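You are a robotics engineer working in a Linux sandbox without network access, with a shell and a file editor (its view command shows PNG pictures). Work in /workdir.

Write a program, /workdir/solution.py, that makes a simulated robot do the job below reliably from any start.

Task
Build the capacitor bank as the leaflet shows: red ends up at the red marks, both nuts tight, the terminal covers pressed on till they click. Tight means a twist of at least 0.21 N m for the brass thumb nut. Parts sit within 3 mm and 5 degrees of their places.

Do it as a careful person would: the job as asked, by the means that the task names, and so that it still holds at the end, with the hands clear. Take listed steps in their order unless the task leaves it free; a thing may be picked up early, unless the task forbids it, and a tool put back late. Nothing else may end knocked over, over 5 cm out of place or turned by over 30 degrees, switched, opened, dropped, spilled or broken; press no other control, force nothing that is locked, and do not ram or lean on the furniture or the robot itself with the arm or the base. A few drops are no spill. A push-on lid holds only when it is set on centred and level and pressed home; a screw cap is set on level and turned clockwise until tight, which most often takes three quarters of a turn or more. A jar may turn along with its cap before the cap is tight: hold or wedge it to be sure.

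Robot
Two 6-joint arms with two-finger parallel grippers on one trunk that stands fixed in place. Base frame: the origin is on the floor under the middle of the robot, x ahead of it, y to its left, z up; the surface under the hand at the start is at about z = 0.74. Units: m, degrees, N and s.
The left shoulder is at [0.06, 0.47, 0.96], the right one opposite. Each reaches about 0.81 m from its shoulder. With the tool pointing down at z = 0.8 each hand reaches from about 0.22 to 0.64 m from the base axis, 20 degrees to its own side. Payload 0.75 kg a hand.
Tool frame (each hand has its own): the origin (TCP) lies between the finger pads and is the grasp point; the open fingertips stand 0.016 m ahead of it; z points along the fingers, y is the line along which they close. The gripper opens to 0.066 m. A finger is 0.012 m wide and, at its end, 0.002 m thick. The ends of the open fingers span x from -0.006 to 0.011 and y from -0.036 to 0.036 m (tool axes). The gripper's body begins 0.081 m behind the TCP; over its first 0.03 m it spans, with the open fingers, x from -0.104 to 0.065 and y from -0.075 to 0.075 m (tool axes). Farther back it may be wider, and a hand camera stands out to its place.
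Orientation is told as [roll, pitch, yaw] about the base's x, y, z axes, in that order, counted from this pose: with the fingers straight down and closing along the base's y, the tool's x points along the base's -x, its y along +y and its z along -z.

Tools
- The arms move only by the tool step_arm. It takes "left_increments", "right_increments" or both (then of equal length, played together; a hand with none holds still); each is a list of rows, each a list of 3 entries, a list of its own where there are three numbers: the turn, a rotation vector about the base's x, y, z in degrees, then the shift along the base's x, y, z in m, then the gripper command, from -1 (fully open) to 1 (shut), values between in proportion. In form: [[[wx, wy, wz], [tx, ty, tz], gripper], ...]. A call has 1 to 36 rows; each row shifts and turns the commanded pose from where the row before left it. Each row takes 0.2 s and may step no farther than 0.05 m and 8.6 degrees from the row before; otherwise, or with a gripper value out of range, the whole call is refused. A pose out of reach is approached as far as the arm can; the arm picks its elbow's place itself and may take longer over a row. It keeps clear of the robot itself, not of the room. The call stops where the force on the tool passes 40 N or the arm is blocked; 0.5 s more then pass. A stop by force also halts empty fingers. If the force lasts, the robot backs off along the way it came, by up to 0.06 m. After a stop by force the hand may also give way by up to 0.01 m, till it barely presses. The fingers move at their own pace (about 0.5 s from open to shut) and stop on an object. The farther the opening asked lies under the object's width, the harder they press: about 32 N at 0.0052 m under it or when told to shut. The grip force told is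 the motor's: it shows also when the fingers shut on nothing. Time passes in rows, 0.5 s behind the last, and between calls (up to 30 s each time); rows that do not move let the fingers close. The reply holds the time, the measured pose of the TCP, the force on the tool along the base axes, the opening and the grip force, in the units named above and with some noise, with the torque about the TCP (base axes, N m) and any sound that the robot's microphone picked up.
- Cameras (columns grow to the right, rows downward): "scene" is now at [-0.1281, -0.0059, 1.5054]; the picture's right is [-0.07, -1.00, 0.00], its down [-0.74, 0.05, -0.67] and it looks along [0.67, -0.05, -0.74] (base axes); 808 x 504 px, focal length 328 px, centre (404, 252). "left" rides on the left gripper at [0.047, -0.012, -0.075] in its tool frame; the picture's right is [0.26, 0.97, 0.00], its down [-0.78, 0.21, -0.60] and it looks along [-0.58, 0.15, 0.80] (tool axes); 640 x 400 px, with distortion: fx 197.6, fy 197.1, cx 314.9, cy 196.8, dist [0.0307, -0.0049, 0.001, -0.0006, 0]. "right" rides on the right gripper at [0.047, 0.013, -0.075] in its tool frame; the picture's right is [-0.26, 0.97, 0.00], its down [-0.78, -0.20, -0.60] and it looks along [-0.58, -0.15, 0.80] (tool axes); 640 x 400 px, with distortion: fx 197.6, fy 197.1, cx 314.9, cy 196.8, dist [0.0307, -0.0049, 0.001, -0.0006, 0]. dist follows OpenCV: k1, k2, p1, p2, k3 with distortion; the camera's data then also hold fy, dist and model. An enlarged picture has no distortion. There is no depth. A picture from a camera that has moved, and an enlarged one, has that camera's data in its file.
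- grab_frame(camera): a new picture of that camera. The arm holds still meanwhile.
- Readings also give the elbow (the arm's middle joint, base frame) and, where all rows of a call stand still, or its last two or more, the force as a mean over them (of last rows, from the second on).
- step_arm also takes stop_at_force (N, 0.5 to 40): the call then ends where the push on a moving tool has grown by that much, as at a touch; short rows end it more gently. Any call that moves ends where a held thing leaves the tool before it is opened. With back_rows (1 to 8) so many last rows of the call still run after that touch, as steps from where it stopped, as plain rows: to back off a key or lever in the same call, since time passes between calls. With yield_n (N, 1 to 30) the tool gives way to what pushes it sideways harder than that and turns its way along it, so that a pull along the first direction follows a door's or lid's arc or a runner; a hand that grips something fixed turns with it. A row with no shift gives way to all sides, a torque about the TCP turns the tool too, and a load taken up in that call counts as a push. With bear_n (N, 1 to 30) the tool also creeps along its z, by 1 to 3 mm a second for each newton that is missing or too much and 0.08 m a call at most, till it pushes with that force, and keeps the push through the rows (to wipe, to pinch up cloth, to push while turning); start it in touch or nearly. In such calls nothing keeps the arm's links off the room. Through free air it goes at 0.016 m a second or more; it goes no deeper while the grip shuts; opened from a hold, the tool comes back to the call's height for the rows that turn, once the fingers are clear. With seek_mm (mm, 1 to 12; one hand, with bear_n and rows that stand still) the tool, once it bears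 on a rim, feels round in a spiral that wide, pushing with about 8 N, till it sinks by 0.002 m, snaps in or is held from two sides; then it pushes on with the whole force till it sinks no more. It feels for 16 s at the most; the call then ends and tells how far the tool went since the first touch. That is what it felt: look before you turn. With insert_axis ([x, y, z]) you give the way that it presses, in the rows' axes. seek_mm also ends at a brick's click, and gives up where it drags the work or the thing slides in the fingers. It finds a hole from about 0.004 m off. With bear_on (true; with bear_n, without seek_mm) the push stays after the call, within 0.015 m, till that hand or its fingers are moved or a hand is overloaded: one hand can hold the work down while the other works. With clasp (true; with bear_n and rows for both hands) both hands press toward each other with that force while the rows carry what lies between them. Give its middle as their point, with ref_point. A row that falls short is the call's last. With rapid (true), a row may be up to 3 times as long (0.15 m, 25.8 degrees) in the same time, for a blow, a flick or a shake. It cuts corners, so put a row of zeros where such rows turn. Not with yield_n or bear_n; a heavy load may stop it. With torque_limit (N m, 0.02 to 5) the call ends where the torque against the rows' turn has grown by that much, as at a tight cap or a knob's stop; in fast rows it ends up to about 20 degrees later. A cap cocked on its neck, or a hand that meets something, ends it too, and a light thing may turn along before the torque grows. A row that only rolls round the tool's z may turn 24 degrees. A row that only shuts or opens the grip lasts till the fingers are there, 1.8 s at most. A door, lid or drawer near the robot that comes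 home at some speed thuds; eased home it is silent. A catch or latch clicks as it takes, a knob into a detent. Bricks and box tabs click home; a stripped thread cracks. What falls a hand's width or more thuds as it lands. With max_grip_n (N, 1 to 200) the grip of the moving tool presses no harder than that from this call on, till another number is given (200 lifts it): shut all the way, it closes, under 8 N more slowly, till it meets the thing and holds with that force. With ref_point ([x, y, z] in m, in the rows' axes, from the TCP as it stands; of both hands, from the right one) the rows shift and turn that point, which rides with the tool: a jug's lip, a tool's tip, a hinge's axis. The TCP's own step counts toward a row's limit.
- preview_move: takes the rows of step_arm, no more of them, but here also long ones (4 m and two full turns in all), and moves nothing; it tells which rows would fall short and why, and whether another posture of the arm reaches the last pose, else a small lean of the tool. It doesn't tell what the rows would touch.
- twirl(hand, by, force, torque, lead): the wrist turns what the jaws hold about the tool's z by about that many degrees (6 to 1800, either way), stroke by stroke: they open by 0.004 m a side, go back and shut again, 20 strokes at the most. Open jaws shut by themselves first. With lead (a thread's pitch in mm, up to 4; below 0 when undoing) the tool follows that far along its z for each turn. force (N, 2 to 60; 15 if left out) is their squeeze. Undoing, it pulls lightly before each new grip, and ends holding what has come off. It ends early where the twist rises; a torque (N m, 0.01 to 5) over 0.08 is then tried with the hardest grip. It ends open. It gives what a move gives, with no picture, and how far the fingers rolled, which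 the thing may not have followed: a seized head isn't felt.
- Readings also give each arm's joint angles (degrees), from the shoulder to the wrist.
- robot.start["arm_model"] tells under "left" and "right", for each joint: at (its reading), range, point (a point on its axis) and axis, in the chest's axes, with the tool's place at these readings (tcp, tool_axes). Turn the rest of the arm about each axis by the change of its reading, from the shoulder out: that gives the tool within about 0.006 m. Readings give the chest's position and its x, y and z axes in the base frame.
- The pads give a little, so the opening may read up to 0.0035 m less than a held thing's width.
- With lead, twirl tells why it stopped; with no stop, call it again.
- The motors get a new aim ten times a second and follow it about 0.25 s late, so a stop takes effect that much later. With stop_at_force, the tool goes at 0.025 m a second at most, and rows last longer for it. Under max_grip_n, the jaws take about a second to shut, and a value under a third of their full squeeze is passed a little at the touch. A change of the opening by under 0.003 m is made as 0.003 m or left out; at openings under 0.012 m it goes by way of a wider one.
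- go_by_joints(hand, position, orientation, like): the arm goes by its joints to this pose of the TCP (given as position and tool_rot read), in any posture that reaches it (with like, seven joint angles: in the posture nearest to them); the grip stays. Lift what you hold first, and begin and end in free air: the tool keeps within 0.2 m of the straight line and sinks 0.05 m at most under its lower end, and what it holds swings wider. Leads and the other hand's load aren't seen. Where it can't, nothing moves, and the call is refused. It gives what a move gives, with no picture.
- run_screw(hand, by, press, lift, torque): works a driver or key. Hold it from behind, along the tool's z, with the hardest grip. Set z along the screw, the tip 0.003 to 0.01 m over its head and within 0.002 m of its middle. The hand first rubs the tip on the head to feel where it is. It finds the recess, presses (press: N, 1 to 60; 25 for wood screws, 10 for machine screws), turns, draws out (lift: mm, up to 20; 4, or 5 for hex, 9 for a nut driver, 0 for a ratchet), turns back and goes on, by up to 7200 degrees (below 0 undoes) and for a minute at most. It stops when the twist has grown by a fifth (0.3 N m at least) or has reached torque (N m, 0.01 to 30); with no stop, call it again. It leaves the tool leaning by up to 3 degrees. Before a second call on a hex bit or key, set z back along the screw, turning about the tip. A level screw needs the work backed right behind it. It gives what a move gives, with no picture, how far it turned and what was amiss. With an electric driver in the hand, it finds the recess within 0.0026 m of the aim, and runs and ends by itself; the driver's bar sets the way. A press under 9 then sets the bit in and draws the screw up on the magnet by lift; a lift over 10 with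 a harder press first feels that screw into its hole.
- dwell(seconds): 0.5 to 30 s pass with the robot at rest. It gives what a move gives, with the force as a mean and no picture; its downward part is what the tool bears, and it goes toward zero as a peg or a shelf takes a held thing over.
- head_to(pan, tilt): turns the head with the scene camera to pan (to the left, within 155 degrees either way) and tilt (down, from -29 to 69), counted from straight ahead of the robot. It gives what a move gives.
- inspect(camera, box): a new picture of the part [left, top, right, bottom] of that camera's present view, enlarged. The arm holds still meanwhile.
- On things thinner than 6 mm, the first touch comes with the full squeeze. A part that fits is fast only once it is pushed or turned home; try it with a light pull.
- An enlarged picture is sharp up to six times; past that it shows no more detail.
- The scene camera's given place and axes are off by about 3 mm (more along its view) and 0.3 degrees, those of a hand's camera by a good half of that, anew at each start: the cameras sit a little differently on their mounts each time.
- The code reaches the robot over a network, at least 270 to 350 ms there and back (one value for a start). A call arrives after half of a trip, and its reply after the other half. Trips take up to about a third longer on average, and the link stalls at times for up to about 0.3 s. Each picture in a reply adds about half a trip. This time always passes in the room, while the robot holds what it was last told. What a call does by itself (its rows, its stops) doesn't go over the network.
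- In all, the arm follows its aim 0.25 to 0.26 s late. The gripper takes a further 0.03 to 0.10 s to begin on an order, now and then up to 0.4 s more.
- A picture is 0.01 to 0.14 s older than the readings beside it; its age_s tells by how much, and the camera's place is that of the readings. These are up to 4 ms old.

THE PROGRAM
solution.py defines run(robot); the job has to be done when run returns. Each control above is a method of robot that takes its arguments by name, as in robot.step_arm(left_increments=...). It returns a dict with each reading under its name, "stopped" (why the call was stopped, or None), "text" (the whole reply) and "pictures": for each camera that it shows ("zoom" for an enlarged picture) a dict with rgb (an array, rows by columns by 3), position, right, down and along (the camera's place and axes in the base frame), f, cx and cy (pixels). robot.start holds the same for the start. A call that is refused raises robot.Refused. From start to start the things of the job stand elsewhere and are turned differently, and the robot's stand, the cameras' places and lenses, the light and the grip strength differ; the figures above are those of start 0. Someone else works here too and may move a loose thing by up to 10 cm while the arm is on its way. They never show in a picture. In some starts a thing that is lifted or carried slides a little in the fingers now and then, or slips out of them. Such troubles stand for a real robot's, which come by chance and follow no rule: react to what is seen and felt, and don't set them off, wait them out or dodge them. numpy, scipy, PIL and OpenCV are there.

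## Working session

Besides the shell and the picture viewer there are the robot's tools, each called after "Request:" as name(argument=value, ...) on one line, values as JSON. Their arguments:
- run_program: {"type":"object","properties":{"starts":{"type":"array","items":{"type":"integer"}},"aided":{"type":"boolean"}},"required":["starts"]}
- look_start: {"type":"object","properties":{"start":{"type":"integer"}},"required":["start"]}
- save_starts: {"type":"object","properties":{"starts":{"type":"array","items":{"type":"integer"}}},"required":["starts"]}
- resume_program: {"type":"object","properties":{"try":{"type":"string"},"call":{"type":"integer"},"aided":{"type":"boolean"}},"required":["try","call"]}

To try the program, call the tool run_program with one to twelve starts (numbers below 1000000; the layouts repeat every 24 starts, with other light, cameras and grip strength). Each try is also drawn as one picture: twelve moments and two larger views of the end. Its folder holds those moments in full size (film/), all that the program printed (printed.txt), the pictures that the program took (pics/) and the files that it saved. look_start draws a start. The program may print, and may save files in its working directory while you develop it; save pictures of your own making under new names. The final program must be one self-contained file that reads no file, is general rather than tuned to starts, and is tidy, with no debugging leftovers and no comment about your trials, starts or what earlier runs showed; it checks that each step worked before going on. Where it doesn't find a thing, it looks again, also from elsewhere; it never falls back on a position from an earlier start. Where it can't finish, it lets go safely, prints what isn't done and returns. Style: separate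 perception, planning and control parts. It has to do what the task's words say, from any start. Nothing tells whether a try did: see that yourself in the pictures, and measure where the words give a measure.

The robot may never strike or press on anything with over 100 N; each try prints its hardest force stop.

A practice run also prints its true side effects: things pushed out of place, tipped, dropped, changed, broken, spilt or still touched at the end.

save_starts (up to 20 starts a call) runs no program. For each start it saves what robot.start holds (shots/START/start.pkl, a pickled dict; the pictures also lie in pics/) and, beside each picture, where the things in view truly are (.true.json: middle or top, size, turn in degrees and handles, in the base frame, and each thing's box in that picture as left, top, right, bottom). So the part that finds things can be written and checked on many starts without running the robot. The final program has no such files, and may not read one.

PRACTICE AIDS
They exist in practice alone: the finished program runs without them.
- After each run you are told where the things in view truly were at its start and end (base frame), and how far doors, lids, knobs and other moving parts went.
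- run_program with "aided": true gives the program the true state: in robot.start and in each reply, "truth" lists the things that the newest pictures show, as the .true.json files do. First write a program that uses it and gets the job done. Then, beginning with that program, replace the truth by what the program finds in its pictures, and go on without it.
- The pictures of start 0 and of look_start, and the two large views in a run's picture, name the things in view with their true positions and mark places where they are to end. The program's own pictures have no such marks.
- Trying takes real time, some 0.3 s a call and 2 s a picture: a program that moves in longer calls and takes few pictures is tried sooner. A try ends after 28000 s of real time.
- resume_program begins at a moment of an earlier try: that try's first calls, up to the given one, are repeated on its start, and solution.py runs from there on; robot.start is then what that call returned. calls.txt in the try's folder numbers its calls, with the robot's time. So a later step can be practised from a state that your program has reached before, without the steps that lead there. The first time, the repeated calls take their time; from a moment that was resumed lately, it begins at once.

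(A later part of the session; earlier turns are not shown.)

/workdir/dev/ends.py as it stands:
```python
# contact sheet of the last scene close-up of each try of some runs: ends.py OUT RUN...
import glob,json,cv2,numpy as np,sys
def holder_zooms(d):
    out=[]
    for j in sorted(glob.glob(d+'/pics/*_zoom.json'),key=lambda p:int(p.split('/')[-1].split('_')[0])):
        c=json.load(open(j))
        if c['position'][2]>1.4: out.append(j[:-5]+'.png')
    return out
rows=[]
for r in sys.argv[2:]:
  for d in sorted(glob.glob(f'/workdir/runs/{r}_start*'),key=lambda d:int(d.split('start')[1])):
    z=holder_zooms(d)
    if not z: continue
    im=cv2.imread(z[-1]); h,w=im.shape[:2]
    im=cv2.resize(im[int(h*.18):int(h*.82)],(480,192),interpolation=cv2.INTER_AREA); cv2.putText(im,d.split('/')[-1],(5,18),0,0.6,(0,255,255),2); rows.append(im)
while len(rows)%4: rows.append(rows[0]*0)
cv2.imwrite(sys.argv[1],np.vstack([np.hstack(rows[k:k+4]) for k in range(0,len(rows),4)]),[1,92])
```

```bash
cd /workdir/dev; grep -E "TROUBLE|REVERSED|draw|END|Traceback" ../runs/053_*/notes.txt | head -60; ls ../runs | tail -8; for d in ../runs/053_*; do echo $d; tail -5 $d/printed.txt; done
```

```text
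../runs/053_start119/notes.txt:[61] REVERSED BELIEF [0.69 0.25 0.76]
../runs/053_start119/notes.txt:[61] REVERSED BELIEF [0.42 0.29 0.79]
../runs/053_start119/notes.txt:[135] TROUBLE the right hand lost its load
../runs/053_start119/notes.txt:[462] TROUBLE a cell is the other way round
../runs/053_start119/notes.txt:[596] ===== END t=1070 real=1514
../runs/053_start134/notes.txt:[568] ===== END t=1012 real=1419
../runs/053_start137/notes.txt:[724] TROUBLE the fingers missed the white terminal
../runs/053_start137/notes.txt:[772] ===== END t=1277 real=1940
../runs/053_start161/notes.txt:[642] TROUBLE the fingers missed the white terminal
../runs/053_start161/notes.txt:[660] TROUBLE the white terminal isn't where it was
../runs/053_start161/notes.txt:[712] ===== END t=1286 real=1860
../runs/053_start185/notes.txt:[718] ===== END t=1249 real=1857
052_start138
052_start139
052_start141
053_start119
053_start134
053_start137
053_start161
053_start185
../runs/053_start119
../runs/053_start134
../runs/053_start137
../runs/053_start161
../runs/053_start185
```

```bash
cd /workdir/dev; python3 ends.py /tmp/e.jpg 053; cat exp53.py; cat build.sh
```

```text
def job(robot):
    import os
    s=int(os.getcwd().split('start')[-1].split('/')[0]) if 'start' in os.getcwd() else -1
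    B=Builder(robot)
    for number,(name,step) in enumerate(B.steps()):
        B.number=number; checkpoint(B,name); B.persist(step)
        if number==0 and s==119:
            cells=[c for c in B.loose if c.kind=='cell']
            for c in (next(c for c in cells if abs(c.axis[2])<0.5),next(c for c in cells if abs(c.axis[2])>0.5)):
                c.T=c.T@pose(R=UPSIDE_DOWN); note('REVERSED BELIEF',c.p)
        if name==('spacer' if s in (119,134) else 'white terminal'): break
    B.clear_away(); B.rig.close_up('scene',B.holder)
    note('===== END',f't={ROBOT.t:.0f} real={time.time()-ROBOT.t0:.0f}')
#!/bin/bash
# build.sh EXPERIMENT.py : development build;  build.sh : final build
cd /workdir/dev
python3 - "$@" <<'P'
import sys,glob
s='\n\n'.join(open(f).read().rstrip()+'\n' for f in sorted(glob.glob('src/*.py')))
if len(sys.argv)>1:
    s+='\n\n'+open('hook.py').read()+'\n'+'\n'.join(open(f).read() for f in sys.argv[1:])
else:
    s=''.join(l for l in s.splitlines(True) if '#DEV' not in l)
compile(s,'solution.py','exec')
open('/workdir/solution.py','w').write(s)
P
```

View /tmp/e.jpg

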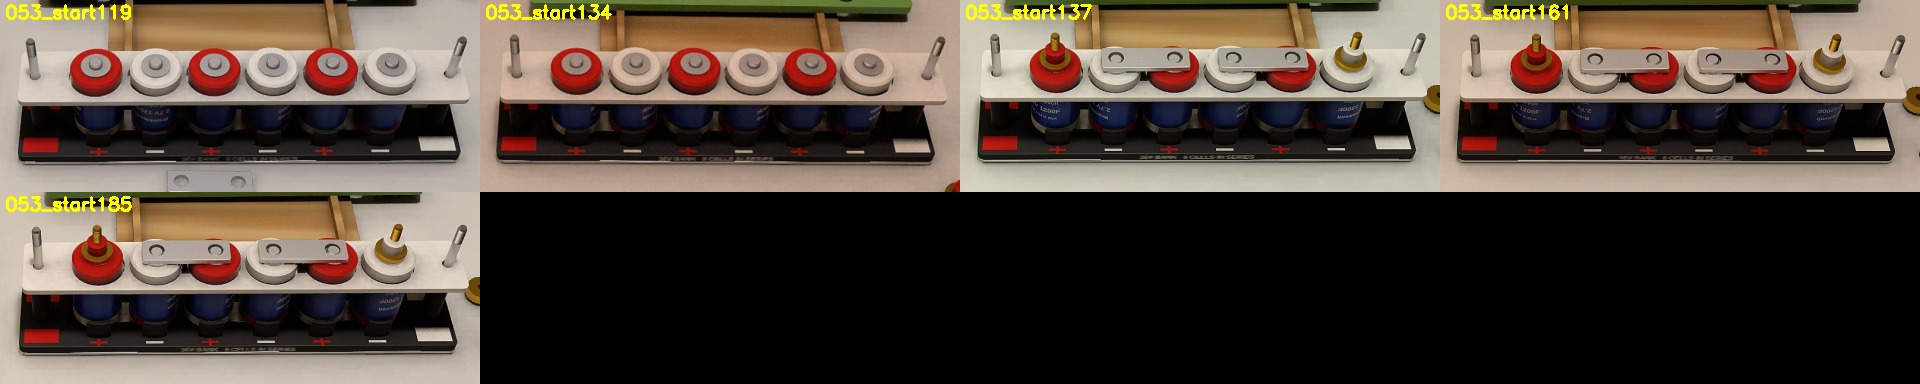

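```bash
cd /workdir/dev; sed -n 120,150p ../runs/053_start119/notes.txt | cut -c1-200; echo ......; sed -n 1,400p ../runs/053_start119/notes.txt | grep -n -B12 -A14 "other way round" | cut -c1-200; cat ends.py
```

```text
[109]   sink 4.2 [0.7 0.3] [ 1.1  0.7  1.6 -0.2  1.2 -0.1]
[110]   sink 5.4 [1.  0.6] [ 1.2  0.9  1.6 -0.2  1.2 -0.2]
[111]   sink 6.6 [1.1 0.8] [ 1.2  0.9  1.6 -0.2  1.2 -0.2]
[112]   tracked 1.7 [  0.95 373.2 ] [0.1 0.  0.  0.  0.  0. ] [425.07 -78.03 754.02]
[113] bearings right 0.90 144 [ 0.1 -0.1  0.2  0.1  0.1  0.1] sd [0.  0.1 0.1 0.1 0.1 0.1]
[114] sight right link 0.97 112 [-0.   0.1 -0.1  0.1 -0.  -0. ] sd [0.  0.1 0.1 0.1 0.2 0. ]
[114] held at [ 0.8  0.6  1.3 -0.1  1.2 -0.1] landing [-0.79 -0.74  0.  ]
[118]   tracked 1.7 [  0.97 412.79] [ 0.   0.1  0.   0.  -0.   0. ] [425.04 -77.95 754.02]
[119] bearings right 0.91 274 [ 0.1 -0.4  0.   0.  -0.1  0. ] sd [0.1 0.1 0.1 0.1 0.1 0.1]
[120] sight right link 1.00 144 [ 0.1  0.7 -1.   0.5 -0.5 -0. ] sd [0.  0.1 0.1 0.1 0.3 0. ]
[120] seated at [ 0.66  1.34 -1.07] 0.8
[120] ===== bottom link 2 t=235 real=301
[120] take 0.8332954948419915 right [ 0.3  -0.11  0.76]
[121] travel right 2 [ 0.5  1.2  1.2  0.1 -0.1 -0.1] q [53.82 29.6  96.27  5.94 57.95 56.07]
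[122] bearings right 0.96 32 [-2.  -0.4  0.2 -0.  -0.6  0.1] sd [0.8 1.1 1.4 0.3 0.3 0.4]
[123] sight right link 0.87 144 [ 0.1  0.3  0.1 -0.   0.  -0. ] sd [0.  0.  0.1 0.2 0.2 0. ]
[124]   down 0.018 [ 1.   2.3  0.2  0.  -0.   0. ]
[125] sight right link 0.94 144 [-0.1 -0.1 -0.1 -0.1  0.1 -0.1] sd [0.  0.  0.1 0.2 0.1 0. ]
[126]   down 0.007 [ 0.6  1.5  1.6 -0.3  0.1  0.1]
[127]   down 0.002 [-0.6 -0.6 -1.1 -0.9  0.5  0.1]
[128]   down 0 [-0.1 -0.1  0.8 -0.8  0.4  0.2]
[129]   again [-0.   0.2  1.  -0.8  0.3  0. ]
[130]   again [ 0.2  0.4  1.1 -0.8  0.3 -0.1]
[131]   again [ 0.3  0.5  1.1 -0.7  0.3 -0.1]
[132] grasp link 22.9 [3.9 5.8 0.6] [ 0.7  0.8  1.3 -0.6  0.2  0. ]
[134] sight right link 0.91 120 [ 0.1  0.  -0.9 -0.5 -1.3  0.1] sd [0.  0.  0.1 0.4 0.1 0. ]
[135]   ! step_arm stopped in row 13 (right hand): the held thing left the tool; the commanded pose is now the measured one ['stopped in row 13 (right hand): the held thing left the tool; the commande
[135] TROUBLE the right hand lost its load
[135] ===== trouble t=265 real=330
[140] travel right 1 [-0.7  1.4 -0.4  0.4  0.1  0.3] q [-36.62 -26.34 111.97   1.53  95.68 -34.79]
[142] travel left 1 [-0.   0.5 -0.   0.1  0.2 -0.2] q [  8.59 -33.54 116.53   0.65  97.33   6.78]
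......
# contact sheet of the last scene close-up of each try of some runs: ends.py OUT RUN...
import glob,json,cv2,numpy as np,sys
def holder_zooms(d):
    out=[]
    for j in sorted(glob.glob(d+'/pics/*_zoom.json'),key=lambda p:int(p.split('/')[-1].split('_')[0])):
        c=json.load(open(j))
        if c['position'][2]>1.4: out.append(j[:-5]+'.png')
    return out
rows=[]
for r in sys.argv[2:]:
  for d in sorted(glob.glob(f'/workdir/runs/{r}_start*'),key=lambda d:int(d.split('start')[1])):
    z=holder_zooms(d)
    if not z: continue
    im=cv2.imread(z[-1]); h,w=im.shape[:2]
    im=cv2.resize(im[int(h*.18):int(h*.82)],(480,192),interpolation=cv2.INTER_AREA); cv2.putText(im,d.split('/')[-1],(5,18),0,0.6,(0,255,255),2); rows.append(im)
while len(rows)%4: rows.append(rows[0]*0)
cv2.imwrite(sys.argv[1],np.vstack([np.hstack(rows[k:k+4]) for k in range(0,len(rows),4)]),[1,92])
```

```bash
cd /workdir/dev; ./build.sh; cd /workdir; wc solution.py; awk 'length>120' solution.py | wc -l; grep -nE "note\(|case\(|overlay|#DEV|pickle|open\(|os\." solution.py | head; python3 -m pyflakes solution.py 2>&1 | head; python3 - <<'P'
import ast,re,collections
s=open('/workdir/solution.py').read()
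t=ast.parse(s)
names=[]
for n in ast.walk(t):
    if isinstance(n,(ast.FunctionDef,ast.ClassDef)): names.append(n.name)
for n in t.body:
    if isinstance(n,ast.Assign):
        for x in n.targets:
            for y in ast.walk(x):
                if isinstance(y,ast.Name): names.append(y.id)
for n in set(names):
    if len(re.findall(r'\b'+n+r'\b',s))<2 and not n.startswith('__'): print('unused',n)
P
grep -niE "start [0-9]|trial|earlier run|debug|TODO" solution.py | head
```

```text
  2703  17054 134846 solution.py
0
python3.13: No module named pyflakes
```

```bash
cd /workdir/dev; cat src/75_work.py
```

```text
# ======================================================================================
# Control: picking up, passing on and putting in
# ======================================================================================

def misfit(part, seat):
    """How a part lies off a pose: the shift, the slope of its length (of a plate), and its tilt."""
    tilt = angle(part.axis, seat[:3, 2])
    if part.kind in PLATES:
        slope = np.arcsin(min(size(np.cross(part.T[:3, 1], seat[:3, 1])), 1))
        return part.p - seat[:3, 3], slope, min(tilt, np.pi - tilt)
    return part.p - seat[:3, 3], 0, tilt


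def is_over(part, seat, leeway=0.0):
    return size((part.p - seat[:3, 3])[:2]) < 2.6 * MM + leeway


def is_down(part, seat, height, leeway=0.0):
    """Whether a part has come down to a height over its seat, all along and level."""
    shift, slope, tilt = misfit(part, seat)
    ends, steepest = (0.039 * np.sin(slope), 3 * DEG) if part.kind == "link" else (0, 1.1 * DEG)
    return shift[2] + ends < height + 2 * MM + leeway and tilt < 4.5 * DEG and slope < steepest


def is_threaded(part, seat, depth):
    """Whether a nut's bore has come over the tip of its post, so that it slides down when it is let go."""
    shift, _, tilt = misfit(part, seat)
    return part.kind == "nut" and size(shift[:2]) < 2.5 * MM and shift[2] + 4.3 * MM * np.sin(tilt) < depth - 0.8 * MM


class Worker(Bench):
    """The robot's skills with single parts."""

    def nearest(self, part):
        return min(self.rig.arms.values(), key=lambda arm: size(part.p - arm.chain.shoulder))

    def has_clicked(self, part):
        """Whether a cover was heard to click in this step. It is then fast on its terminal and mustn't be pulled at."""
        return part.kind.endswith("cover") and "snap" in self.rig.heard

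    def sight(self, camera, part, basis):
        """Finds a part near where it is believed to be. Tells the share of its edges that show, or 0."""
        view, before = self.rig.close_up(camera, part), part.T
        case(part.kind.replace(" ", "_"), view, part, basis, self.others(part))  #DEV
        trace, _ = locate(view, [part], part, basis, self.others(part))
        if part.kind == "nut" and camera != "scene":
            trace = fit_teeth(view, part, basis, self.others(part), before)
        note("sight", camera, part.kind, "%.2f %.0f" % trace.support(), tw(twist_between(before, part.T)), "sd", tw(np.sqrt(np.diag(_))))  #DEV
        overlay(trace, "sight")  #DEV
        if not credible(trace):
            part.T = before
            return 0
        if part.kind == "cell":
            self.check_ends(view, part)
        return trace.support()[0]

    def check_ends(self, view, cell):
        """Makes sure that a cell's red end is where it is believed to be. Its edges fit either way round."""
        note("  way round", round(way_round(view, cell, self.others(cell)), 2))  #DEV
        if way_round(view, cell, self.others(cell)) < -0.4:
            cell.T, arm = cell.T @ pose(R=UPSIDE_DOWN), self.rig.laden
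            if arm and arm.load is cell:
                arm.hold = inverse(arm.T) @ cell.T
            raise Trouble("a cell is the other way round")

    def sight_whole(self, plate):
        """Finds a long plate with the scene camera, which alone sees both its ends."""
        basis = slack((1.2, 3, 1.2), (0.4, 0.4, 0.3), plate.T[:3, :3])
        return any(self.sight("scene", plate, scale * basis) for scale in (1, 3))

    def check_hold(self, arm):
        """Measures how the load sits in the fingers."""
        if abs(arm.opening - width_of(arm.load.kind)) > 5 * MM:
            raise Trouble(f"the {arm.load.kind} isn't in the hand")
        hold, swings = arm.hold, () if arm.load.kind in LONG else (20, -20, 40, -40)
        for mm, deg, swung in ((2.5, 3, 0), (5, 9, 0), *((3, 6, swung) for swung in swings)):
            arm.hold = turned(hold, about(1, swung * DEG), Z * 0.012)
            seen = self.sight(arm.side, arm.load, slack((mm, 0.6, mm), (0.6, deg, 0.6), arm.T[:3, :3]))
            if seen:
                break
        else:
            arm.hold, arm.load.T = hold, arm.T @ hold
        if not (arm.load.kind in LONG and self.sight_whole(arm.load)) and not seen:
            raise Trouble(f"the {arm.load.kind} doesn't show in the hand")
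        arm.hold = inverse(arm.T) @ arm.load.T

    def look(self, arm):
        """Measures the load against the holder. A long plate hides the holder from the hand's camera."""
        if arm.load.kind in LONG:
            self.watch_holder()
        else:
            self.take_bearings(arm)
        self.check_hold(arm)

    def feel(self, arm, goal):
        """Lets the fingertips down on a face that they should touch at a pose, to learn their true height."""
        stuck = 0
        for _ in range(12):
            before = arm.T[2, 3]
            arm.steer(shifted(goal, Z * (before - goal[2, 3] - 0.003 - 0.002 * stuck)), free=False)
            stuck = stuck + 1 if before - arm.T[2, 3] < 0.4 * MM else 0
            note("  feel", tw(twist_between(goal, arm.T)))  #DEV
            if stuck >= 2 and before - goal[2, 3] < 0.005:
                break
        self.unsettle()
        if self.take_bearings(arm) and stuck >= 2:
            note("floor", (goal[2, 3] - arm.T[2, 3]) * 1e3, arm.calibration.errors[6:9] * 1e3)  #DEV
            arm.calibration.learn_height(arm.q, goal[2, 3] - arm.T[2, 3])

    def feel_floor(self, arm):
        """Touches the holder's floor, if the arm reaches it with ease."""
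        goal = tool_pose(carry(self.holder.T, (0, 0.104 * arm.aside, TIP)), -Z, X * arm.aside)
        if strain(arm, goal) > 4:
            return
        self.travel(arm, shifted(goal, Z * 0.03), 0.012)
        self.take_bearings(arm)
        for gap in (0.012, 0.005):
            arm.steer(shifted(goal, Z * gap))
        self.feel(arm, goal)
        arm.glide(shifted(goal, Z * 0.03), free=False)

    def close_in(self, arm, part, grip, toward, doubt):
        """Brings the open fingers to a grip on a part from a direction. doubt(mm) gives the part's slack."""
        for gaps, off in (((0.018,), 4), ((0.007, 0.002, 0), 1.5)):
            if not self.sight(arm.side, part, doubt(off)):
                self.missed = part
                raise Trouble(f"the {part.kind} isn't where it was")
            for gap in gaps:
                arm.steer(backed(part.T @ grip, gap, toward))
                note("  down", gap, tw(twist_between(backed(part.T @ grip, gap, toward), arm.T)))  #DEV
        for attempt in range(8):
            miss, leeway = arm.T[:3, 3] - (part.T @ grip)[:3, 3], (1 + 0.35 * max(attempt - 1, 0)) * MM
            if size(miss[:2]) < 1.2 * leeway and abs(miss[2]) < (1.5 if part.kind == "cell" else 0.7) * leeway:
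                return
            arm.steer(part.T @ grip)
            note("  again", tw(twist_between(part.T @ grip, arm.T)))  #DEV
        raise Trouble(f"the fingers don't come to the {part.kind}")

    def grasp(self, arm, part, grip, toward, doubt):
        """Closes in on a part and grips it."""
        self.close_in(arm, part, grip, toward, doubt)
        hold = inverse(arm.T) @ part.T
        arm.set_grip(1.0)
        note("grasp", part.kind, arm.opening * 1e3, arm.force, tw(twist_between(part.T @ grip, arm.T)))  #DEV
        if abs(arm.opening - width_of(part.kind)) > 5 * MM:
            raise Trouble(f"the fingers missed the {part.kind}")
        arm.load, arm.hold = part, shifted(hold, -Y * (hold[1, 3] - inverse(grip)[1, 3]))

    def check_way_up(self, arm, part):
        """Makes sure of the way up of a nut or a cover that may have fallen: it looks much the same either way."""
        basis = lying_slack(4, 12, 0.15, 0.2)
        share, T = self.sight(arm.side, part, basis), part.T
        if share < 0.8:
            part.T = T @ pose(Z * part.shape.bounds[1][2], UPSIDE_DOWN)
            if self.sight(arm.side, part, basis) > max(share + 0.12, 0.7):
                raise Trouble(f"the {part.kind} lies the other way up")
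            part.T = T

    def pick(self, arm, part, tool):
        """Comes down on a part, grips it and lifts it."""
        self.park(self.rig.partner(arm))
        self.travel(arm, backed(tool, 0.055 if part.kind == "cell" else 0.045, Z), gape(part.kind))
        self.take_bearings(arm)
        on_table = part.p[2] < self.holder.p[2] + 0.07
        taken, placed = (sum(body.kind == part.kind for body in bodies) for bodies in (self.vacated, self.seated))
        if part.kind.endswith(("nut", "cover")) and on_table and taken > placed:
            T = part.T
            self.check_way_up(arm, part)
            tool = shifted(tool, part.p - T[:3, 3]) if abs(part.axis[2]) > 0.9 else part.T @ inverse(T) @ tool
        level = (1.2, 0.6) if part.kind == "cell" else (0.15, 0.2)   # only a cell is big enough to show its own height
        self.grasp(arm, part, inverse(part.T) @ tool, Z,
                   lambda off: lying_slack(off, off * (1 + 2 * has_fallen(part)), *level))
        self.loose.remove(part)
        if on_table:
            self.vacated.append(Body(part.shape, part.T, part.kind))
        arm.glide(shifted(arm.T, Z * 0.035))
        self.check_hold(arm)

    def pass_on(self, giver, placer, goal):
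        """Passes a cell to the other hand, on its way to the hand that puts it in at a goal."""
        taker, cell, room = self.rig.partner(giver), giver.load, self.room()
        plans = (plan_handover(giver, taker, room, grip)[1] for grip in passing_grips(taker, placer, room, goal))
        give, take = next(filter(None, plans), (None, None))
        if give is None:
            raise Trouble("no way to pass the cell on")
        grip = inverse(give @ giver.hold) @ take
        self.park(taker)
        self.travel(giver, give)
        self.travel(taker, backed(take, 0.07), WIDEST)
        self.check_hold(giver)
        taker.glide(backed(cell.T @ grip, 0.045))
        giver.load = None
        try:
            self.grasp(taker, cell, grip, None, lambda off: slack(off, (0.6 * off, 0.6 * off, 0), cell.T[:3, :3]))
        except Trouble:
            giver.load = cell
            taker.set_grip(-1.0)
            taker.glide(backed(taker.T, 0.06), free=False)
            raise
        giver.set_grip(-1.0)
        note("passed", tw(twist_between(take, taker.T)), tw(twist_between(give, giver.T)), giver.force, taker.force)  #DEV
        giver.glide(backed(giver.T, 0.06))
        self.check_hold(taker)
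        return taker

    def draw_near(self, part):
        """Pinches a part that lies too far off for a proper grip, and sets it down nearer."""
        arm = self.nearest(part)
        grip, goal = plan_drawing(arm, self.room(without=part), part)
        if goal is None:
            return
        self.park(self.rig.partner(arm))
        self.travel(arm, backed(part.T @ grip, 0.045, Z), gape(part.kind))
        twist = twist_between(part.T, goal)
        self.close_in(arm, part, grip, Z, lambda off: lying_slack(off, off, 0.15, 0.2))
        grip = inverse(part.T) @ arm.T
        arm.set_grip(1.0)
        for share, lift in ((0, 0.01), (0.5, 0.01), (1, 0.01), (1, 0.004), (1, 0)):
            arm.glide(shifted(nudged(part.T, share * twist), Z * lift) @ grip, free=lift > 0)
            note("  draw", arm.opening * 1e3, arm.force, tw(twist_between(shifted(nudged(part.T, share * twist), Z * lift) @ grip, arm.T)), arm.q / DEG)  #DEV
        part.T = nudged(part.T, twist)
        arm.set_grip(grip_command(gape(part.kind)))
        arm.glide(backed(arm.T, 0.045, Z))

    def take(self, kind, plans):
        """Picks up the handiest loose part of a kind. plans(part) gives the ways to do so: cost, arm and tool pose."""
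        options = [(*plan, part) for part in self.loose if part.kind == kind for plan in plans(part)]
        if not options:
            raise Trouble(f"no {kind} is in sight")
        cost, arm, tool, part = min(options, key=lambda option: option[0])
        note("take", cost, arm.side, part.p)  #DEV
        if cost == np.inf:
            if kind not in PLATES and size(part.p - self.nearest(part).chain.shoulder) > 0.68:
                self.draw_near(part)
            raise Trouble(f"no {kind} can be gripped")
        self.pick(arm, part, tool)
        return arm

    def fetch_cell(self, place):
        """Gets a cell into the hand that best reaches its place, held by the end to be on top. Gives that arm."""
        goal, arms = self.holder.T @ place.T, self.rig.arms.values()
        costs = {arm: placing_grips(arm, self.room(), goal)[0][0] + 2 * (arm is self.rig.left) for arm in arms}
        placer, helper = sorted(arms, key=costs.get)

        def plans(cell):
            cost, *plan = plan_cell(placer, helper, self.room(without=cell), cell, goal)
            return [(cost - 1000 * self.over_holder(cell), *plan)]   # a cell that has fallen there is in the way

        arm = self.rig.laden or self.take("cell", plans)
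        for passes in range(7):
            bearable = 4 if arm is helper else 12 + 10 * passes
            if arm.hold[2, 2] * goal[2, 2] < -0.7 and self.stance(arm, place, self.room())[0] < bearable:
                return arm
            arm = self.pass_on(arm, placer, goal)
        raise Trouble("the cell can't be held as it has to be")

    def carrying(self, arm, part, place):
        """The cost of taking a part to a place with one hand, and the tool's pose to pick it up."""
        return plan_carry(arm, self.room(without=part), part, self.holder.T @ place.T, place.depth + 0.02)

    def stand_up(self, kind):
        """Stands the fallen parts of a kind on their bases again, by quarter turns."""
        def plans(part):
            for arm in self.rig.arms.values() if has_fallen(part) else ():
                cost, tool = best_stance(arm, self.room(without=part), grips_on_fallen(part), gape(kind), 0.045)
                yield cost, arm, tool

        for _ in range(6):
            if self.rig.laden or not any(has_fallen(part) for part in self.loose if part.kind == kind):
                return
            self.lay_down(self.take(kind, plans))
        raise Trouble(f"the {kind} doesn't stand up")

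    def fetch(self, place, rank):
        """Gets a part for a place into a hand that reaches it, if need be by way of a shelf. Gives that arm.

        Of like parts it prefers that with the place's rank from the left, so that none is left too far from its place.
        """
        kind, targets = place.kind, {}
        for arm in self.rig.arms.values():
            targets[arm] = [(0, place)]
            for shelf in shelves(kind):
                shelved = Body(SHAPES[kind], self.holder.T @ shelf.T, kind)
                targets[arm].append((2 + self.carrying(self.rig.partner(arm), shelved, place)[0], shelf))

        def plans(part):
            off_rank = abs(sum(other.kind == kind and other.p[1] > part.p[1] for other in self.loose) - rank)
            for arm in targets:
                cost, target = cheapest(targets[arm], lambda target: self.carrying(arm, part, target)[0])
                yield cost + (arm is self.rig.left) + 3 * off_rank, arm, target and self.carrying(arm, part, target)[1]

        self.stand_up(kind)
        arm = self.rig.laden or self.take(kind, plans)
        _, target = cheapest(targets[arm], lambda target: 1.5 * self.stance(arm, target, self.room())[0])
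        if target is None:
            self.lay_down(arm)
            raise Trouble(f"the {kind} can't be put in as it was held")
        if target is place:
            return arm
        self.put(arm, target)
        self.seated.remove(target.part)
        self.loose.append(target.part)
        target.part.T = pose((*target.part.p[:2], self.seat_for(target)[2, 3]))
        return self.take(kind, lambda part: plans(part) if part is target.part else ())

    def lay_down(self, arm):
        """Lays the load where a part lay before."""
        part, goal = arm.load, plan_laying(arm, self.room(arm), self.vacated)
        if goal is None:
            raise Trouble(f"there is no room to lay down the {part.kind}")
        self.travel(arm, shifted(goal, Z * 0.04))
        self.take_bearings(arm)
        self.line_up(arm, goal @ arm.hold, 0.008)
        self.sink(arm, goal @ arm.hold, -0.002, -0.002)
        self.let_go(arm)
        part.T = settled(part)
        self.loose.append(part)

    def bring(self, arm, goal, free=True):
        """Steers the load to a pose. Tells how far its guides then are from their places, seen from above."""
        arm.steer(goal @ inverse(arm.hold), guides(arm.load), free)
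        miss = guides(arm.load) - carry(goal @ inverse(arm.load.T), guides(arm.load))
        if miss[:, 2].min() > 0.014:
            raise Trouble(f"something is in the way of the {arm.load.kind}")
        return miss

    def line_up(self, arm, seat, gap):
        """Brings the load right over its seat."""
        for _ in range(5):
            miss = self.bring(arm, shifted(seat, Z * gap))
            note("  line", gap, (miss * 1e3).round(1).ravel(), tw(twist_between(seat, arm.load.T))[3:])  #DEV
            if np.abs(miss[:, :2]).max() < 0.7 * MM and miss[:, 2].min() < 1.5 * MM:
                break

    def sink(self, arm, seat, floor, rim=np.inf):
        """Lets the load down to a height over its seat, or till it sinks no more.

        Below a rim it gives way to its guides. Tells how far beside the seat it first met something.
        """
        press, aside, landing = 0.003, np.zeros(3), None
        while press < 0.007:
            height = arm.load.p[2] - seat[2, 3]
            if height < floor:
                break
            goal = shifted(seat, aside + Z * max(height - press, -0.003))
            miss = self.bring(arm, goal, free=False).mean(0) * (1, 1, 0)
            sunk = height - (arm.load.p[2] - seat[2, 3])
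            note("  sink", round(press * 1e3, 1), (aside[:2] * 1e3).round(1), tw(twist_between(seat, arm.load.T)))  #DEV
            if landing is None and height - sunk < rim + 3 * MM:
                landing = miss + aside
            if sunk > 0.6 * MM:
                press = 0.003
            elif height - sunk < 1.2 * MM or (height - sunk > rim and press > 0.004):
                break
            else:
                press, aside = press + 0.0012, aside + 0.7 * miss * (height - sunk < rim)
        return np.zeros(3) if landing is None else landing

    def seat_for(self, place):
        """The pose for a place's part, shifted by the play of the parts that it is slipped over."""
        goal = self.holder.T @ place.T
        plays = [carry(under.part.T @ inverse(under.part.seat), goal[:3, 3]) - goal[:3, 3] + under.part.seat[:3, 3]
                 - carry(self.holder.T, under.T[:3, 3]) for under in place.over]
        return shifted(goal, np.mean(plays, 0) * (1, 1, 0)) if plays else goal

    def stance(self, arm, place, room):
        """The cost of putting the load in a place as it is held, and the tool's pose for that."""
        return best_stance(arm, room, stances(place.kind, self.seat_for(place), inverse(arm.hold)),
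                           width_of(place.kind) + 0.006, place.depth + 0.02)

    def come_over(self, arm, goal):
        """Carries the load to a pose over the holder. A cell keeps a little away from those that already stand."""
        row = self.holder.T[:3, 1] * (arm.load.kind == "cell")
        goal = shifted(goal, -0.006 * row)
        if row @ (arm.chain.shoulder - goal[:3, 3]) > 0:   # from their side, it has to clear them and come down plumb
            self.travel(arm, shifted(goal, Z * 0.055))
            arm.glide(goal)
        else:
            self.travel(arm, goal)

    def hover(self, arm, place):
        """Carries the load to just above its guides. Gives its pose in the seat."""
        self.park(self.rig.partner(arm))
        _, tool = self.stance(arm, place, self.room(arm))
        if tool is None:
            raise Trouble(f"no way to put in the {place.name}")
        seat = tool @ arm.hold
        self.come_over(arm, shifted(tool, Z * (place.depth + 0.025)))
        for gap in (0.012, 0.005):
            self.look(arm)
            seat = pose(self.seat_for(place)[:3, 3], seat[:3, :3])
            if angle(tool[:3, 2], (seat @ inverse(arm.hold))[:3, 2]) > 8 * DEG:
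                raise Trouble(f"the {place.kind} has turned in the fingers")
            self.bring(arm, shifted(seat, Z * (place.depth + gap)))
        return seat

    def insert(self, arm, place, seat):
        """Lets the load down till it rests. Where it catches on a rim, it is lifted and tried a little aside."""
        landings = []
        leeway = MM if place.kind == "link" else place.leeway   # the cradles may stop the fingers with a link just in
        for attempt in range(10):
            seat, aside = pose(self.seat_for(place)[:3, 3], seat[:3, :3]), next_aim(landings)
            note("aim", aside * 1e3)  #DEV
            self.line_up(arm, shifted(seat, aside), place.depth + 0.002)
            for floor in ([place.depth - 0.01] if place.depth - place.rest > 0.02 else []) + [place.rest - 0.002]:
                landing = aside + self.sink(arm, shifted(seat, aside), floor, place.depth - 0.002)
                self.unsettle(0.7)
                if self.has_clicked(arm.load):
                    return
                self.look(arm)
                note("held at", tw(twist_between(seat, arm.load.T)), "landing", landing * 1e3)  #DEV
                if not (is_down(arm.load, seat, max(floor, place.rest), leeway + 0.1 * MM * attempt)
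                        or is_threaded(arm.load, seat, place.depth)):
                    break
            else:
                return
            landings.append(landing)
            arm.glide(shifted(arm.T, Z * (place.depth + 0.007 + seat[2, 3] - arm.load.p[2])), free=False)
            self.look(arm)
        raise Trouble(f"the {place.name} doesn't go in")

    def let_go(self, arm):
        """Opens the fingers a little, and less where that wedges them, and draws them away."""
        arm.relax()
        part, arm.load = arm.load, None
        clear = backed(arm.T, 0.048 if part.kind == "cell" else 0.035, Z)
        for spare in (0.007, 0.001, 0.007):
            arm.set_grip(grip_command(width_of(part.kind) + spare))
            arm.glide(clear)
            if size(clear[:3, 3] - arm.T[:3, 3]) < 0.02:
                return
        raise Trouble(f"the fingers don't come clear of the {part.kind}")

    def sits(self, arm, place, part, seat, leeway):
        """Tells whether a part that was let go sits in its place."""
        if not (part.kind in LONG and self.sight_whole(part)) \
                and not any(self.sight(camera, part, slack(1.5, 1.5)) for camera in (arm.side, "scene")):
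            raise Trouble(f"the {place.name} doesn't show in its place")
        seat = pose(self.seat_for(place)[:3, 3], seat[:3, :3])
        note("seated at", misfit(part, seat)[0] * 1e3, round(misfit(part, seat)[2] / DEG, 1))  #DEV
        return is_over(part, seat, leeway) and is_down(part, seat, place.rest, 0.5 * MM + leeway)

    def look_in(self, place):
        """Looks whether a lost part lies at its place. One that doesn't sit right there counts as loose."""
        seat = shifted(self.seat_for(place), Z * place.rest)
        part, lever = Body(SHAPES[place.kind], seat, place.kind), 3 if place.kind in LONG else 0.7
        seen = any(self.sight("scene", part, slack(off, off / lever)) > 0.7 for off in (1.5, 5))
        if self.has_clicked(part) or seen and is_over(part, seat) and is_down(part, seat, 0):
            place.part, part.seat = part, seat
            self.seated.append(part)
        elif seen:
            self.loose.append(part)

    def put(self, arm, place, make_fast=None):
        """Puts the load in its place. If it then doesn't sit right, it is taken again."""
        part = arm.load
        for attempt in range(3):
            seat = self.hover(arm, place)
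            self.insert(arm, place, seat)
            if make_fast:
                make_fast(arm)
            self.let_go(arm)
            self.unsettle(0.7)
            part.seat = pose(self.seat_for(place)[:3, 3] + Z * place.rest, seat[:3, :3])
            self.seated.append(part)
            try:
                self.take_bearings(arm)
                if self.has_clicked(part) or self.sits(arm, place, part, seat, place.leeway + 0.4 * MM * attempt):
                    place.part = part
                    return
            finally:
                if place.part is None:
                    self.seated.remove(part)
            self.grasp(arm, part, inverse(arm.hold), Z, lambda off: slack(off / 2, off / 2))
            arm.glide(shifted(arm.T, Z * (place.depth + 0.01)), free=False)
        raise Trouble(f"the {place.name} doesn't sit right")
```

```bash
cd /workdir/dev; cp ../solution.py final_ctx14b.py; tail -60 ../solution.py
```

```text
            arm.load = None
        if not arm.load:
            arm.set_grip(grip_command(arm.opening + 0.008))
        rise = 0.03
        if arm.load and self.over_holder(arm.load):
            rise = min(self.holder.p[2] + POST_TOP * MM + 0.012 - guides(arm.load)[:, 2].min(), 0.08)
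        goal = shifted(arm.T, Z * rise) if arm.load else backed(arm.T, rise, Z)
        if rise > 0 and Room(self.rig.partner(arm).bodies(), []).clearance(hand_bodies(goal, arm.opening), 0) > 0.01:
            arm.glide(goal, free=False)
        arm.recall_command()

    def recover(self, afresh):
        """Draws both hands back and looks over the table. Afresh, it lays down its load and looks from above too."""
        for arm in self.rig.arms.values():
            self.back_off(arm)
        for arm in self.rig.arms.values():
            if afresh and arm.load and arm.load.kind != "cell":
                self.lay_down(arm)
        self.clear_away()
        if self.holder:
            self.survey_again()
            if afresh:
                self.look_around()

    def persist(self, step):
        """Does a step, if need be several times."""
        self.rig.heard = ""
        for attempt in range(6):
            try:
                if attempt:
                    self.recover(attempt in (2, 4))
                return step()
            except (Trouble, self.rig.robot.Refused) as trouble:
                last = trouble
        raise Trouble(str(last))

    def give_up(self):
        """Lays down what the hands hold and takes them away, as far as that can be done."""
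        for action, arm in itertools.product((self.back_off, self.lay_down, self.park), self.rig.arms.values()):
            if arm.load or action != self.lay_down:
                try:
                    action(arm)
                except (Trouble, self.rig.robot.Refused) as trouble:
                    print(f"While stopping: {trouble}.")

    def build(self):
        steps = self.steps()
        for number, (name, step) in enumerate(steps):
            try:
                self.persist(step)
            except Trouble as trouble:
                self.give_up()
                print(f"Stopped, as {trouble}. Not done: {', '.join(name for name, _ in steps[number:])}.")
                return
        twists = " and ".join(f"{max(place.twists):.2f}" for place in self.places if place.kind == "nut")
        print(f"The capacitor bank is built. Both covers clicked, and the wrist felt {twists} N m at the nuts.")


def run(robot):
    Builder(robot).build()
```

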